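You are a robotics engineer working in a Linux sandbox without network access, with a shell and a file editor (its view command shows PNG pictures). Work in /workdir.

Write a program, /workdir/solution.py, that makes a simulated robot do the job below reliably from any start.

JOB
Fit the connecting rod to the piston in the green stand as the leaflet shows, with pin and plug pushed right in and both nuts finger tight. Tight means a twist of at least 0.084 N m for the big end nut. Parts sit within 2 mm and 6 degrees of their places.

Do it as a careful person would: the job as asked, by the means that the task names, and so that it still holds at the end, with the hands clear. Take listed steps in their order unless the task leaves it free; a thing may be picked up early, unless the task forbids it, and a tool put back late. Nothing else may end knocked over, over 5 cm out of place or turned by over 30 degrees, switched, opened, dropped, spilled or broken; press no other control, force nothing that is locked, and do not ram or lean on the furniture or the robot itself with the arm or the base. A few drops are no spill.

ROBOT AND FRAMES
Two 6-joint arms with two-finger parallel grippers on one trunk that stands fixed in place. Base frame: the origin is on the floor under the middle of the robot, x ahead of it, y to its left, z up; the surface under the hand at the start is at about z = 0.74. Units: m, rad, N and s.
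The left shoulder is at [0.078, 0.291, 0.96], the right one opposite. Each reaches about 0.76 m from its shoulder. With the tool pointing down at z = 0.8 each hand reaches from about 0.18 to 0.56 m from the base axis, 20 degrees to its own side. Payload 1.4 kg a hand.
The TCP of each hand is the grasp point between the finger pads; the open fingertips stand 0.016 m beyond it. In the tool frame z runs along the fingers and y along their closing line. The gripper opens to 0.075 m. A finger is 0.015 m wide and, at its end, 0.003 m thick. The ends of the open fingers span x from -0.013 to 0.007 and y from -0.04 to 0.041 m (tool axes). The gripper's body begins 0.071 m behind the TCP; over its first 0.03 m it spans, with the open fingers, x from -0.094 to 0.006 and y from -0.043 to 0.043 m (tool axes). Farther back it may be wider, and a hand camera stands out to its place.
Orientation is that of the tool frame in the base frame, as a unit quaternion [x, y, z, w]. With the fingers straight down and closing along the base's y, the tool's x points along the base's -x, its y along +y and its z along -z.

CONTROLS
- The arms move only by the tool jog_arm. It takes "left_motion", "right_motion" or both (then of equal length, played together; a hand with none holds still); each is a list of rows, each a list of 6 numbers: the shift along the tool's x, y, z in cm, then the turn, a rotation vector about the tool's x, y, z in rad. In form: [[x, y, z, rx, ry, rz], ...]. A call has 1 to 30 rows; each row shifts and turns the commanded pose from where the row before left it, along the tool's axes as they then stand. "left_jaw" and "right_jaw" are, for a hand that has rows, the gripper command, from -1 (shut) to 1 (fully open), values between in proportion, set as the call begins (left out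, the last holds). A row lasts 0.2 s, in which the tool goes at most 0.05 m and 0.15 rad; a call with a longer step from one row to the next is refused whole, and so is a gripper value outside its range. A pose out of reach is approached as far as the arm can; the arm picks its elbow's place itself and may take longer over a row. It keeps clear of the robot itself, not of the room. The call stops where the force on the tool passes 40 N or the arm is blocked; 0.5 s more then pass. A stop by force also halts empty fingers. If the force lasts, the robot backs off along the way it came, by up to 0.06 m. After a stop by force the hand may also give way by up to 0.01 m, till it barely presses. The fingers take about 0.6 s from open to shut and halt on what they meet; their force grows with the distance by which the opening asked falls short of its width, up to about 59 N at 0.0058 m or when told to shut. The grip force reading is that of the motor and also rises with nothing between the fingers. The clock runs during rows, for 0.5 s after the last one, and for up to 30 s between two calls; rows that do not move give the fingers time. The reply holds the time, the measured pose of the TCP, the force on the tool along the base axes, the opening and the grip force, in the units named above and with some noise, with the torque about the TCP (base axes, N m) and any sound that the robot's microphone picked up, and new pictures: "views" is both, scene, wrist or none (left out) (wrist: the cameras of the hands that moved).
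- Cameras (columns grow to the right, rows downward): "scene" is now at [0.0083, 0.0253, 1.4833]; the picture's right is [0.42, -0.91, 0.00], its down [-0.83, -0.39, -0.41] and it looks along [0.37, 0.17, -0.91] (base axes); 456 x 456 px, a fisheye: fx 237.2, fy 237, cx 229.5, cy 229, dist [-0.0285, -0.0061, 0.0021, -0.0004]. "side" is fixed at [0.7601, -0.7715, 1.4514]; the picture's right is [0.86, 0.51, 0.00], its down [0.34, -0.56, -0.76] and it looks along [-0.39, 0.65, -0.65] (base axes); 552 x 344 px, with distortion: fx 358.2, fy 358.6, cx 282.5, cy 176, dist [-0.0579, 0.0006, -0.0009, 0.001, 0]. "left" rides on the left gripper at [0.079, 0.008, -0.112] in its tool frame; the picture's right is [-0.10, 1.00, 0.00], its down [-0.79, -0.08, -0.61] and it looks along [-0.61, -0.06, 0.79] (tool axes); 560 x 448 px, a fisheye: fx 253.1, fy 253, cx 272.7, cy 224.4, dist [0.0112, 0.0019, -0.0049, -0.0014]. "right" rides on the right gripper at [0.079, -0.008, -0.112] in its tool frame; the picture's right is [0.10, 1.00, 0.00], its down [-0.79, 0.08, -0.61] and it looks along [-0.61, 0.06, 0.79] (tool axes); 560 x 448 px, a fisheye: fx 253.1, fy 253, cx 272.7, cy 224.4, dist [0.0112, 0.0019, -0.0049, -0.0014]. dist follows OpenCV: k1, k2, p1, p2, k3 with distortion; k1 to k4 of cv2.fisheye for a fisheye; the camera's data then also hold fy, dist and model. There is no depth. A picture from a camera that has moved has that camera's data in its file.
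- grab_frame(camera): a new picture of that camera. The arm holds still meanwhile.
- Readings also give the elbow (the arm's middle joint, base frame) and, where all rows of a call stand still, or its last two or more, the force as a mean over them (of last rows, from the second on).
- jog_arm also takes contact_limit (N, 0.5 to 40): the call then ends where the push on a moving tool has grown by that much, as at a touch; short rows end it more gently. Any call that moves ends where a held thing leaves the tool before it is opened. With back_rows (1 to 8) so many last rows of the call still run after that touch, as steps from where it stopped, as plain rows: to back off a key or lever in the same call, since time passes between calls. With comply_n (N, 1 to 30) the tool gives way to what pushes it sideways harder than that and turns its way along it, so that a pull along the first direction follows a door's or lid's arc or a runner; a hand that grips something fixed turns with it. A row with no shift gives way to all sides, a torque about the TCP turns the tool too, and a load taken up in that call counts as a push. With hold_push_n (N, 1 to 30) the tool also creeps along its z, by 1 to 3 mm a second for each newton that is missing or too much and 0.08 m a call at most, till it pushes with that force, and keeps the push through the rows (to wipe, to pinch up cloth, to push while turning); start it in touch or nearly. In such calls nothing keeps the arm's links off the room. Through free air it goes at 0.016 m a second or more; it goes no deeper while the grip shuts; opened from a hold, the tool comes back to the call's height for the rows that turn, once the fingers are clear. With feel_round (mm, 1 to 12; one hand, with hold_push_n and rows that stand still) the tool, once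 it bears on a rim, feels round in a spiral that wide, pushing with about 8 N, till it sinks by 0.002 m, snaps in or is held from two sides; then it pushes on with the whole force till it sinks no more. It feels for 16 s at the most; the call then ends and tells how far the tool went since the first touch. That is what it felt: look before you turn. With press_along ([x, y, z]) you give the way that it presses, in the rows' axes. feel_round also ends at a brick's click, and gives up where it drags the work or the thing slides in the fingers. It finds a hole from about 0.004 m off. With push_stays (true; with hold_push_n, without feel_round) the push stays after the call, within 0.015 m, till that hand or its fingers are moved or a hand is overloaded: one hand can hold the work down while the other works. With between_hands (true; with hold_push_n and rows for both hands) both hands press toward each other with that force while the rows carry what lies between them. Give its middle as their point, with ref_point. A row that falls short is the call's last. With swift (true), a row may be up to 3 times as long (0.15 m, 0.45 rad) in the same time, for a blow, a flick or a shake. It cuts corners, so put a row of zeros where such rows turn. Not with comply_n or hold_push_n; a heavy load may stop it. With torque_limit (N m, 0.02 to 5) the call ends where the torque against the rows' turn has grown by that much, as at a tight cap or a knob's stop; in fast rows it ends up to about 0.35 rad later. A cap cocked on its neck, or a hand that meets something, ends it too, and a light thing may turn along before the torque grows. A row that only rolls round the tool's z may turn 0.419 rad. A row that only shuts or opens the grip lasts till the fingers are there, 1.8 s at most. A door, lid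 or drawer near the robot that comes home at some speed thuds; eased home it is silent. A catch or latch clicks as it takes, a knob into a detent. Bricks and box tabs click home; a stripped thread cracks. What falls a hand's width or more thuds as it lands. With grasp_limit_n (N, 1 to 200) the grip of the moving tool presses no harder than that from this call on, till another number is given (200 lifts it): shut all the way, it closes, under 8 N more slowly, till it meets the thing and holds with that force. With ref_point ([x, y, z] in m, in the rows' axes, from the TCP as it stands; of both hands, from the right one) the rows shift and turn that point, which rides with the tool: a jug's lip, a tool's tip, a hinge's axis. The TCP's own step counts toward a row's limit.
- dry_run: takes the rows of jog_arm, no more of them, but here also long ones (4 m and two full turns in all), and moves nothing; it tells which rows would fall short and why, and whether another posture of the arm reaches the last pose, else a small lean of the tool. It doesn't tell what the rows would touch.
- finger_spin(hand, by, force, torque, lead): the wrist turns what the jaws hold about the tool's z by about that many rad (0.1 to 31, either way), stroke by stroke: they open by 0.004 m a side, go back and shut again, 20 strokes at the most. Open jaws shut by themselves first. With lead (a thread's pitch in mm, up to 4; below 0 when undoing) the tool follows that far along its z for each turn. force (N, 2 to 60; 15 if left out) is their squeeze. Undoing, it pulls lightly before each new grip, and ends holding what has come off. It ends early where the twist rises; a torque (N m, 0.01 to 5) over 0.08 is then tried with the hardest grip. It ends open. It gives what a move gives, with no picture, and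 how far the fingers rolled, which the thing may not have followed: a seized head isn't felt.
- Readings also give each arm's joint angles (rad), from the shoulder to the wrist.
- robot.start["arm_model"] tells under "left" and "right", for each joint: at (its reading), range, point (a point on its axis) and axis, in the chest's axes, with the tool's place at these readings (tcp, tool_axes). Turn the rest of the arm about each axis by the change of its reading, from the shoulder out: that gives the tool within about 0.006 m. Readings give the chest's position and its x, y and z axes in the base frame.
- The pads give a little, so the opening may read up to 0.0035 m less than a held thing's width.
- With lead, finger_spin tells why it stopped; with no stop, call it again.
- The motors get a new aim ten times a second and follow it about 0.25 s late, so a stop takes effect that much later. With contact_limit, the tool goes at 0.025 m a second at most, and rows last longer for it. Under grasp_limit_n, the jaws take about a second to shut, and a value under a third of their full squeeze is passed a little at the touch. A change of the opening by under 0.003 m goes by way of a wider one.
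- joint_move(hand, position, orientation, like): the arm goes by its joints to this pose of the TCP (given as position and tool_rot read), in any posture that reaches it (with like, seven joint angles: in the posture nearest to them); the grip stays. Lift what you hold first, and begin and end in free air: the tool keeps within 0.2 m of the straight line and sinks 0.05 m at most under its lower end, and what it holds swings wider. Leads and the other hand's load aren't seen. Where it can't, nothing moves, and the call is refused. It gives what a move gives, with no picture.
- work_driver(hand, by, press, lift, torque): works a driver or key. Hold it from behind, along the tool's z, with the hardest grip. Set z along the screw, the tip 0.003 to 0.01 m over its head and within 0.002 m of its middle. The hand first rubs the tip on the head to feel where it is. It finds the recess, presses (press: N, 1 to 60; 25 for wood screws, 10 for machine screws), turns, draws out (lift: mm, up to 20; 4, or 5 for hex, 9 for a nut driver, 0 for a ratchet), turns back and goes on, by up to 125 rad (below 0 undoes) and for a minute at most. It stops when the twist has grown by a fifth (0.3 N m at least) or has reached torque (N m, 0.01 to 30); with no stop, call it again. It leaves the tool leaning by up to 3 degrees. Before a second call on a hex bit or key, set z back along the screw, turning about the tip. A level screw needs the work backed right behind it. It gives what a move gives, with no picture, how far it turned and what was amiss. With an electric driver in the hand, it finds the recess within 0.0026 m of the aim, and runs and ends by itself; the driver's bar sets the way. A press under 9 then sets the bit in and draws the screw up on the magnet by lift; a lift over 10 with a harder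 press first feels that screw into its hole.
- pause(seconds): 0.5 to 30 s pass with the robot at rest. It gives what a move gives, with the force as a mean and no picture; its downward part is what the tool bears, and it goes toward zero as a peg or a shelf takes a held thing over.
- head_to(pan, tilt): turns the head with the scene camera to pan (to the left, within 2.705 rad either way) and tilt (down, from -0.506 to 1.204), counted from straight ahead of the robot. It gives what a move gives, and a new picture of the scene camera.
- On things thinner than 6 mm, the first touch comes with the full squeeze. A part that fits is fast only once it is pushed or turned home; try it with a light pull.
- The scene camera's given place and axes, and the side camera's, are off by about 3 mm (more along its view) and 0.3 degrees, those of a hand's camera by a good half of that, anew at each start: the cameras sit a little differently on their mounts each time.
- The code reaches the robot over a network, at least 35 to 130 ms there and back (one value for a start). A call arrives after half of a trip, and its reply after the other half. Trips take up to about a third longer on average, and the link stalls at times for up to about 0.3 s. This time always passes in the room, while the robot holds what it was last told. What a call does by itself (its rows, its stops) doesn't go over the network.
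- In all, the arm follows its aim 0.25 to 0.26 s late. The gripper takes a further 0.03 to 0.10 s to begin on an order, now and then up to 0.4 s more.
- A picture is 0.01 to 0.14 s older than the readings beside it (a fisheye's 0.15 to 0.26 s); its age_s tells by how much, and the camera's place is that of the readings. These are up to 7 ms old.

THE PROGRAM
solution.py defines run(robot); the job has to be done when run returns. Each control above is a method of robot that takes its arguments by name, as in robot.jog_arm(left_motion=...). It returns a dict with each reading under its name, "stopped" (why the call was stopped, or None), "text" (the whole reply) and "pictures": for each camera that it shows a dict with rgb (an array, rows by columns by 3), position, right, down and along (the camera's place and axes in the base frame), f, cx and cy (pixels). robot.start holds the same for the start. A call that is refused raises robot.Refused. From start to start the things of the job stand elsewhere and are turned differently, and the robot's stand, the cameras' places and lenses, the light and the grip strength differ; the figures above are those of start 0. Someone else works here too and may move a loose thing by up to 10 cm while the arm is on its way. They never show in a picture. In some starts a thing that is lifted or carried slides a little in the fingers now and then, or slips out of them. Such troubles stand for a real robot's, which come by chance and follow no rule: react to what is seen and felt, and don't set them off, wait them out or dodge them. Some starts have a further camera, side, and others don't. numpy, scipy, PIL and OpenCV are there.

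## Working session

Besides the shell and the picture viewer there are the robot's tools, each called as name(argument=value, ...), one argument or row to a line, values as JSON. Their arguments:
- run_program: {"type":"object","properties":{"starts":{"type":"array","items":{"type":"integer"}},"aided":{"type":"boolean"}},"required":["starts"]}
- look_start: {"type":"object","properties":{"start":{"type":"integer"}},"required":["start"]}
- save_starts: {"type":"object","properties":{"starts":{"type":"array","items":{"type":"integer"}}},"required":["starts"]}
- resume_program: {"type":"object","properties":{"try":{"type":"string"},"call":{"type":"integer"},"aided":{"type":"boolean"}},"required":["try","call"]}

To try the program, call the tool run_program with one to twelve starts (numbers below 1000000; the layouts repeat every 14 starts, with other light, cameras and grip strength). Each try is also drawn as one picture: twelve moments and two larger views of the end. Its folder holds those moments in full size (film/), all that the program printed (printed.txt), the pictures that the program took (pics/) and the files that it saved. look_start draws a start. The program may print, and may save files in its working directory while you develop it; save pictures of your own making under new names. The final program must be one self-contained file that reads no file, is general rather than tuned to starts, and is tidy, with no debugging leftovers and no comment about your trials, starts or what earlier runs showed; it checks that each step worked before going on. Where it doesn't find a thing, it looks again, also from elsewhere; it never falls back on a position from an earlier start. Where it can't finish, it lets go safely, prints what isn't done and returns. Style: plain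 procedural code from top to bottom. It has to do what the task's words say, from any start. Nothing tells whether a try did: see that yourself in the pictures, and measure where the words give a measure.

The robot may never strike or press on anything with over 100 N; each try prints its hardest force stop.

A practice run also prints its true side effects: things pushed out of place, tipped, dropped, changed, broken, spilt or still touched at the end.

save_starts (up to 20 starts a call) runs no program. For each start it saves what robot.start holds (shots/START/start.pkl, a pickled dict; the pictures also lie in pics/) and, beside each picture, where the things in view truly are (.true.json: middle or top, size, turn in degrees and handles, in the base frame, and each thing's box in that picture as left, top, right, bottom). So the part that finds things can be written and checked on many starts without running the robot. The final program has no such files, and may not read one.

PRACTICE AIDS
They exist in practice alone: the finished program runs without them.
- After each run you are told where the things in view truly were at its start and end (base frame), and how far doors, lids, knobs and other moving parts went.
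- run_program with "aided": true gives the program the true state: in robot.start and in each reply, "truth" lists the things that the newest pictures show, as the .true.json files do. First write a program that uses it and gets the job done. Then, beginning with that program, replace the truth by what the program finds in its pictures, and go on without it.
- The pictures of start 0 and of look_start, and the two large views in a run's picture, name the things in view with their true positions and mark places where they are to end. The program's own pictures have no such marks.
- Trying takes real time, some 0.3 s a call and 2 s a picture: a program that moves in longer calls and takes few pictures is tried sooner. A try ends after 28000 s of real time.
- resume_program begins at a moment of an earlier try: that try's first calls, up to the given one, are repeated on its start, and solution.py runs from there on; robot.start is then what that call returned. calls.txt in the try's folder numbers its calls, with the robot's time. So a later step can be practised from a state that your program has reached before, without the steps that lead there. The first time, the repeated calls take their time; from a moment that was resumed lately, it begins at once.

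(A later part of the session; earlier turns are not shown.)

run_program(
  starts=[208,210,213,214,215,216,217,218,219,220],
)

```text
start 208: the program ran to its end; ended at 1383 s after 621 calls; force stops 0; side effects: none; picture: runs/063_start208/film.png
truly, at the start (base frame, m): connecting rod middle [0.551, 0.184, 0.749], turned -114.0 degrees; gudgeon pin middle [0.533, -0.217, 0.758], turned -107.0 degrees; pin plug middle [0.521, -0.261, 0.758], turned -107.0 degrees; bearing shell middle [0.415, -0.068, 0.75], turned -116.0 degrees; rod cap middle [0.404, 0.123, 0.752], turned 48.0 degrees; big end nut middle [0.56, -0.156, 0.746], turned 80.0 degrees; big end nut middle [0.598, -0.167, 0.746], turned 117.0 degrees; pin block middle [0.519, -0.265, 0.747], turned -107.0 degrees
truly, at the end (base frame, m): connecting rod middle [0.571, 0.0, 0.852], turned 90.0 degrees; gudgeon pin middle [0.571, 0.0, 0.786], turned -90.0 degrees; pin plug middle [0.551, 0.0, 0.786], turned -90.0 degrees; bearing shell middle [0.57, 0.0, 0.881], turned -90.0 degrees; rod cap middle [0.57, 0.0, 0.903], turned 91.0 degrees; big end nut middle [0.57, 0.026, 0.921], turned 96.0 degrees; big end nut middle [0.57, -0.026, 0.921], turned 92.0 degrees
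All parts are fitted.

start 210: the program ran to its end; ended at 1418 s after 608 calls; force stops 0; side effects: none; picture: runs/063_start210/film.png
truly, at the start (base frame, m): connecting rod middle [0.432, 0.104, 0.749], turned -76.0 degrees; gudgeon pin middle [0.45, -0.119, 0.758], turned -76.0 degrees; pin plug middle [0.462, -0.163, 0.758], turned -76.0 degrees; bearing shell middle [0.437, -0.025, 0.75], turned 27.0 degrees; rod cap middle [0.402, 0.307, 0.752], turned -13.0 degrees; big end nut middle [0.645, -0.196, 0.746], turned 20.0 degrees; big end nut middle [0.617, -0.313, 0.746], turned 2.0 degrees; engine piston middle [0.57, 0.0, 0.781], turned -90.0 degrees; pin block middle [0.462, -0.167, 0.747], turned -76.0 degrees
truly, at the end (base frame, m): connecting rod middle [0.57, 0.0, 0.852], turned 90.0 degrees; gudgeon pin middle [0.571, 0.0, 0.786], turned -90.0 degrees; pin plug middle [0.551, 0.0, 0.786], turned -90.0 degrees; bearing shell middle [0.57, 0.0, 0.881], turned 90.0 degrees; rod cap middle [0.571, 0.0, 0.903], turned -89.0 degrees; big end nut middle [0.57, 0.026, 0.921], turned -24.0 degrees; big end nut middle [0.57, -0.026, 0.921], turned -30.0 degrees
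All parts are fitted.

start 213: the program ran to its end; ended at 1330 s after 628 calls; force stops 0; side effects: none; picture: runs/063_start213/film.png
truly, at the start (base frame, m): connecting rod middle [0.7, -0.204, 0.749], turned -167.0 degrees; gudgeon pin middle [0.424, -0.385, 0.758], turned -151.0 degrees; pin plug middle [0.385, -0.408, 0.758], turned -151.0 degrees; bearing shell middle [0.489, -0.236, 0.75], turned 116.0 degrees; rod cap middle [0.523, -0.075, 0.752], turned -8.0 degrees; big end nut middle [0.576, -0.457, 0.746], turned -133.0 degrees; big end nut middle [0.506, -0.475, 0.746], turned 134.0 degrees; pin block middle [0.381, -0.409, 0.747], turned -151.0 degrees; engine piston middle [0.545, -0.332, 0.781], turned -135.0 degrees
truly, at the end (base frame, m): connecting rod middle [0.545, -0.333, 0.852], turned 45.0 degrees; gudgeon pin middle [0.545, -0.333, 0.786], turned -135.0 degrees; pin plug middle [0.531, -0.319, 0.786], turned -137.0 degrees; bearing shell middle [0.545, -0.332, 0.881], turned 45.0 degrees; rod cap middle [0.545, -0.333, 0.903], turned -135.0 degrees; big end nut middle [0.563, -0.314, 0.921], turned 180.0 degrees; big end nut middle [0.526, -0.351, 0.921], turned 57.0 degrees; pin block middle [0.381, -0.41, 0.747], turned -151.0 degrees; leaflet middle [0.482, -0.719, 0.873], turned -131.0 degrees; engine piston middle [0.545, -0.333, 0.781], turned -135.0 degrees
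All parts are fitted.

start 214: the program ran to its end; ended at 1483 s after 701 calls; force stops 0; side effects: none; picture: runs/063_start214/film.png
truly, at the start (base frame, m): connecting rod middle [0.368, 0.232, 0.749], turned -36.0 degrees; gudgeon pin middle [0.422, 0.086, 0.758], turned -33.0 degrees; pin plug middle [0.461, 0.062, 0.758], turned -33.0 degrees; bearing shell middle [0.482, 0.218, 0.75], turned 20.0 degrees; rod cap middle [0.572, 0.408, 0.752], turned -13.0 degrees; big end nut middle [0.719, 0.22, 0.746], turned 84.0 degrees; big end nut middle [0.683, 0.078, 0.746], turned -76.0 degrees; engine piston middle [0.544, 0.262, 0.781], turned -45.0 degrees; pin block middle [0.464, 0.059, 0.747], turned -33.0 degrees
truly, at the end (base frame, m): connecting rod middle [0.545, 0.262, 0.852], turned 135.0 degrees; gudgeon pin middle [0.545, 0.262, 0.786], turned -45.0 degrees; pin plug middle [0.531, 0.249, 0.786], turned -45.0 degrees; bearing shell middle [0.544, 0.262, 0.881], turned 135.0 degrees; rod cap middle [0.545, 0.262, 0.903], turned 135.0 degrees; big end nut middle [0.526, 0.28, 0.921], turned 61.0 degrees; big end nut middle [0.563, 0.244, 0.921], turned -113.0 degrees
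All parts are fitted.

start 215: the program ran to its end; ended at 2891 s after 1099 calls; force stops 0; side effects: none; picture: runs/063_start215/film.png
truly, at the start (base frame, m): connecting rod middle [0.53, 0.142, 0.749], turned -72.0 degrees; gudgeon pin middle [0.436, -0.085, 0.758], turned -87.0 degrees; pin plug middle [0.44, -0.13, 0.758], turned -87.0 degrees; bearing shell middle [0.423, -0.322, 0.75], turned -19.0 degrees; rod cap middle [0.59, 0.316, 0.752], turned -42.0 degrees; big end nut middle [0.644, -0.079, 0.746], turned -97.0 degrees; big end nut middle [0.493, -0.285, 0.746], turned -155.0 degrees; pin block middle [0.439, -0.134, 0.747], turned -87.0 degrees
truly, at the end (base frame, m): connecting rod middle [0.57, 0.0, 0.852], turned 90.0 degrees; gudgeon pin middle [0.571, 0.0, 0.786], turned -90.0 degrees; pin plug middle [0.551, 0.0, 0.786], turned -90.0 degrees; bearing shell middle [0.57, 0.0, 0.881], turned -90.0 degrees; rod cap middle [0.571, 0.0, 0.903], turned -89.0 degrees; big end nut middle [0.838, 0.123, 0.747], turned -10.0 degrees; big end nut middle [0.57, 0.026, 0.921], turned -142.0 degrees
Trying again: the nut 2 was not found.
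Trying again: the nut 2 was not found.
Trying again: the nut 2 was not found.
Trying again: the nut 2 was not found.
Trying again: the nut 2 was not found.
Trying again: the nut 2 was not found.
Trying again: the nut 2 was not found.
Stopped: the nut 2 would not go home. Not fitted: nut 2.

start 216: the program ran to its end; ended at 1378 s after 598 calls; force stops 0; side effects: none; picture: runs/063_start216/film.png
truly, at the start (base frame, m): connecting rod middle [0.565, 0.215, 0.749], turned -83.0 degrees; gudgeon pin middle [0.475, -0.112, 0.758], turned -64.0 degrees; pin plug middle [0.496, -0.152, 0.758], turned -64.0 degrees; bearing shell middle [0.515, -0.25, 0.75], turned 51.0 degrees; rod cap middle [0.469, 0.036, 0.752], turned 44.0 degrees; big end nut middle [0.58, -0.169, 0.746], turned -106.0 degrees; big end nut middle [0.629, -0.317, 0.746], turned 149.0 degrees; engine piston middle [0.57, 0.0, 0.781], turned -90.0 degrees; pin block middle [0.497, -0.156, 0.747], turned -64.0 degrees
truly, at the end (base frame, m): connecting rod middle [0.57, 0.0, 0.852], turned 90.0 degrees; gudgeon pin middle [0.571, 0.0, 0.786], turned -90.0 degrees; pin plug middle [0.551, 0.0, 0.786], turned -90.0 degrees; bearing shell middle [0.57, 0.0, 0.881], turned 90.0 degrees; rod cap middle [0.571, 0.0, 0.903], turned 91.0 degrees; big end nut middle [0.57, -0.026, 0.921], turned -148.0 degrees; big end nut middle [0.57, 0.026, 0.921], turned 158.0 degrees
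All parts are fitted.

start 217: the program ran to its end; ended at 1560 s after 726 calls; force stops 0; side effects: none; picture: runs/063_start217/film.png
truly, at the start (base frame, m): connecting rod middle [0.487, 0.26, 0.749], turned -97.0 degrees; gudgeon pin middle [0.457, -0.018, 0.758], turned -60.0 degrees; pin plug middle [0.481, -0.056, 0.758], turned -60.0 degrees; bearing shell middle [0.523, 0.087, 0.75], turned 61.0 degrees; rod cap middle [0.437, 0.156, 0.752], turned -84.0 degrees; big end nut middle [0.608, 0.025, 0.746], turned 167.0 degrees; big end nut middle [0.669, -0.094, 0.746], turned 72.0 degrees; engine piston middle [0.62, 0.15, 0.781], turned -90.0 degrees; pin block middle [0.482, -0.061, 0.747], turned -60.0 degrees
truly, at the end (base frame, m): connecting rod middle [0.62, 0.15, 0.852], turned 90.0 degrees; gudgeon pin middle [0.621, 0.15, 0.786], turned -90.0 degrees; pin plug middle [0.601, 0.15, 0.786], turned -90.0 degrees; bearing shell middle [0.62, 0.15, 0.881], turned 90.0 degrees; rod cap middle [0.62, 0.151, 0.903], turned -89.0 degrees; big end nut middle [0.62, 0.176, 0.921], turned 172.0 degrees; big end nut middle [0.62, 0.124, 0.921], turned 49.0 degrees
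All parts are fitted.

start 218: the program ran to its end; ended at 1821 s after 838 calls; force stops 0; side effects: none; picture: runs/063_start218/film.png
truly, at the start (base frame, m): connecting rod middle [0.507, 0.19, 0.749], turned -105.0 degrees; gudgeon pin middle [0.447, -0.136, 0.758], turned -128.0 degrees; pin plug middle [0.42, -0.173, 0.758], turned -128.0 degrees; bearing shell middle [0.503, -0.012, 0.75], turned -164.0 degrees; rod cap middle [0.404, -0.006, 0.752], turned -28.0 degrees; big end nut middle [0.568, -0.135, 0.746], turned 93.0 degrees; big end nut middle [0.546, -0.205, 0.746], turned -139.0 degrees; pin block middle [0.417, -0.175, 0.747], turned -128.0 degrees; engine piston middle [0.57, 0.0, 0.781], turned -90.0 degrees
truly, at the end (base frame, m): connecting rod middle [0.57, 0.0, 0.852], turned 90.0 degrees; gudgeon pin middle [0.571, 0.0, 0.786], turned -90.0 degrees; pin plug middle [0.551, 0.0, 0.786], turned -46.0 degrees; bearing shell middle [0.57, 0.0, 0.881], turned -90.0 degrees; rod cap middle [0.571, -0.001, 0.903], turned -89.0 degrees; big end nut middle [0.57, -0.026, 0.921], turned 31.0 degrees; big end nut middle [0.57, 0.026, 0.921], turned 158.0 degrees
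All parts are fitted.

start 219: the program ran to its end; ended at 1729 s after 804 calls; force stops 0; side effects: none; picture: runs/063_start219/film.png
truly, at the start (base frame, m): connecting rod middle [0.668, 0.229, 0.749], turned -100.0 degrees; gudgeon pin middle [0.347, -0.01, 0.758], turned -74.0 degrees; pin plug middle [0.361, -0.053, 0.758], turned -74.0 degrees; bearing shell middle [0.484, -0.006, 0.75], turned -88.0 degrees; rod cap middle [0.454, 0.188, 0.752], turned -21.0 degrees; big end nut middle [0.523, -0.089, 0.746], turned -86.0 degrees; big end nut middle [0.521, -0.161, 0.746], turned -56.0 degrees
truly, at the end (base frame, m): connecting rod middle [0.57, 0.1, 0.852], turned 90.0 degrees; gudgeon pin middle [0.571, 0.1, 0.786], turned -90.0 degrees; pin plug middle [0.551, 0.1, 0.786], turned 88.0 degrees; bearing shell middle [0.57, 0.1, 0.881], turned -90.0 degrees; rod cap middle [0.57, 0.1, 0.903], turned 91.0 degrees; big end nut middle [0.57, 0.126, 0.921], turned -74.0 degrees; big end nut middle [0.57, 0.074, 0.921], turned -79.0 degrees
Trying again: the cap slipped out of the fingers.
All parts are fitted.

start 220: the program ran to its end; ended at 1757 s after 799 calls; force stops 0; side effects: none; picture: runs/063_start220/film.png
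truly, at the start (base frame, m): connecting rod middle [0.459, 0.091, 0.749], turned -107.0 degrees; gudgeon pin middle [0.407, -0.115, 0.758], turned -79.0 degrees; pin plug middle [0.418, -0.159, 0.758], turned -79.0 degrees; bearing shell middle [0.539, -0.11, 0.75], turned -47.0 degrees; rod cap middle [0.54, 0.319, 0.752], turned -155.0 degrees; big end nut middle [0.62, -0.187, 0.746], turned 132.0 degrees; big end nut middle [0.556, -0.237, 0.746], turned -108.0 degrees; pin block middle [0.417, -0.163, 0.747], turned -79.0 degrees
truly, at the end (base frame, m): connecting rod middle [0.62, -0.05, 0.852], turned 90.0 degrees; gudgeon pin middle [0.621, -0.05, 0.786], turned -90.0 degrees; pin plug middle [0.601, -0.05, 0.786], turned -90.0 degrees; bearing shell middle [0.621, -0.049, 0.881], turned -90.0 degrees; rod cap middle [0.621, -0.049, 0.903], turned 89.0 degrees; big end nut middle [0.62, -0.076, 0.921], turned 86.0 degrees; big end nut middle [0.62, -0.024, 0.921], turned -147.0 degrees
All parts are fitted.
```

```bash
cd /workdir; cmp solution.py runs/063_start215/solution.py && echo same-as-run
```

```text
same-as-run
```

View /workdir/runs/063_start215/film.png

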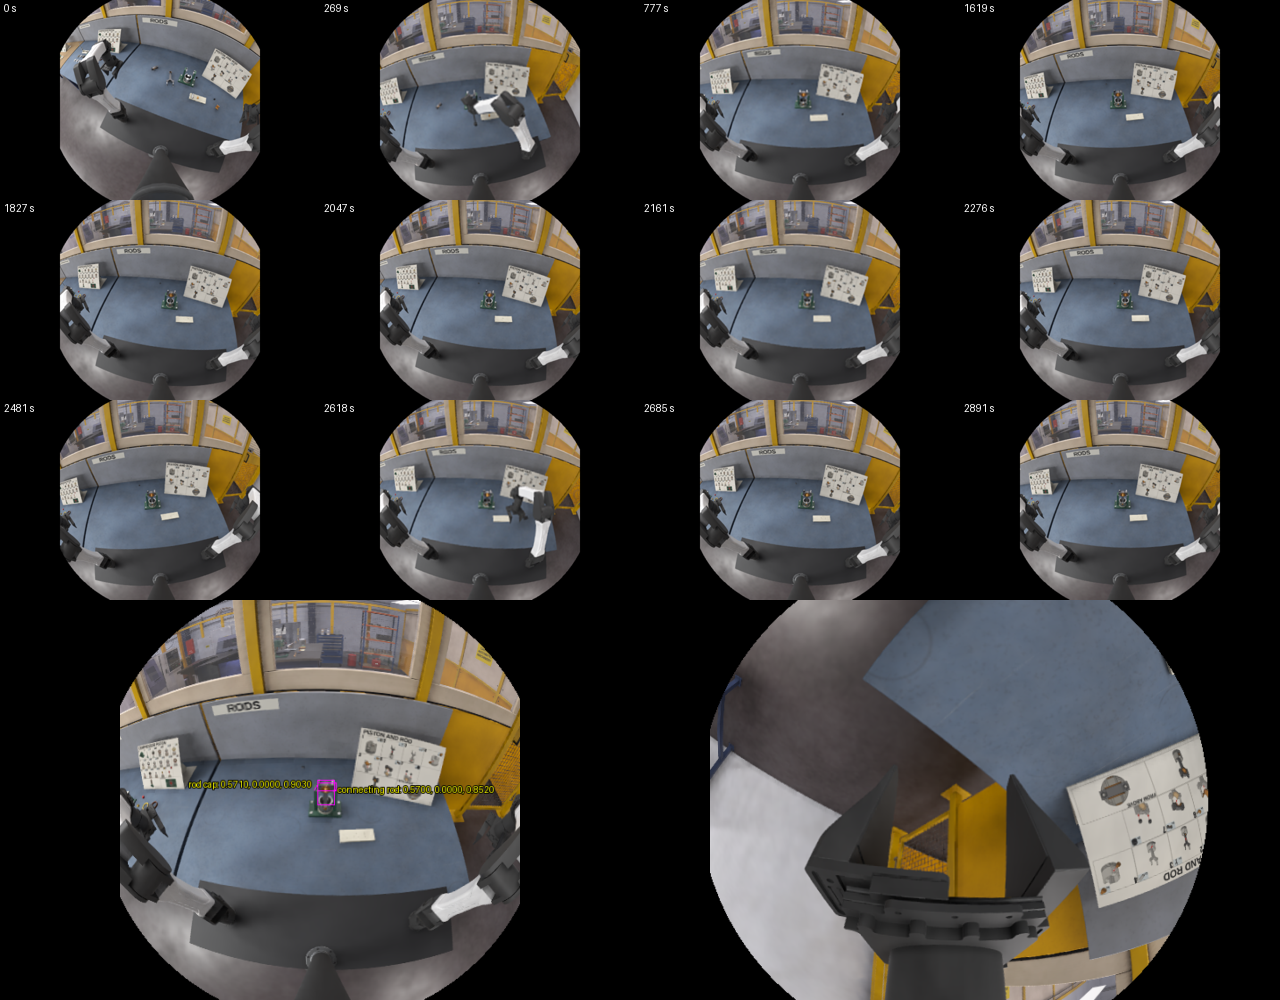

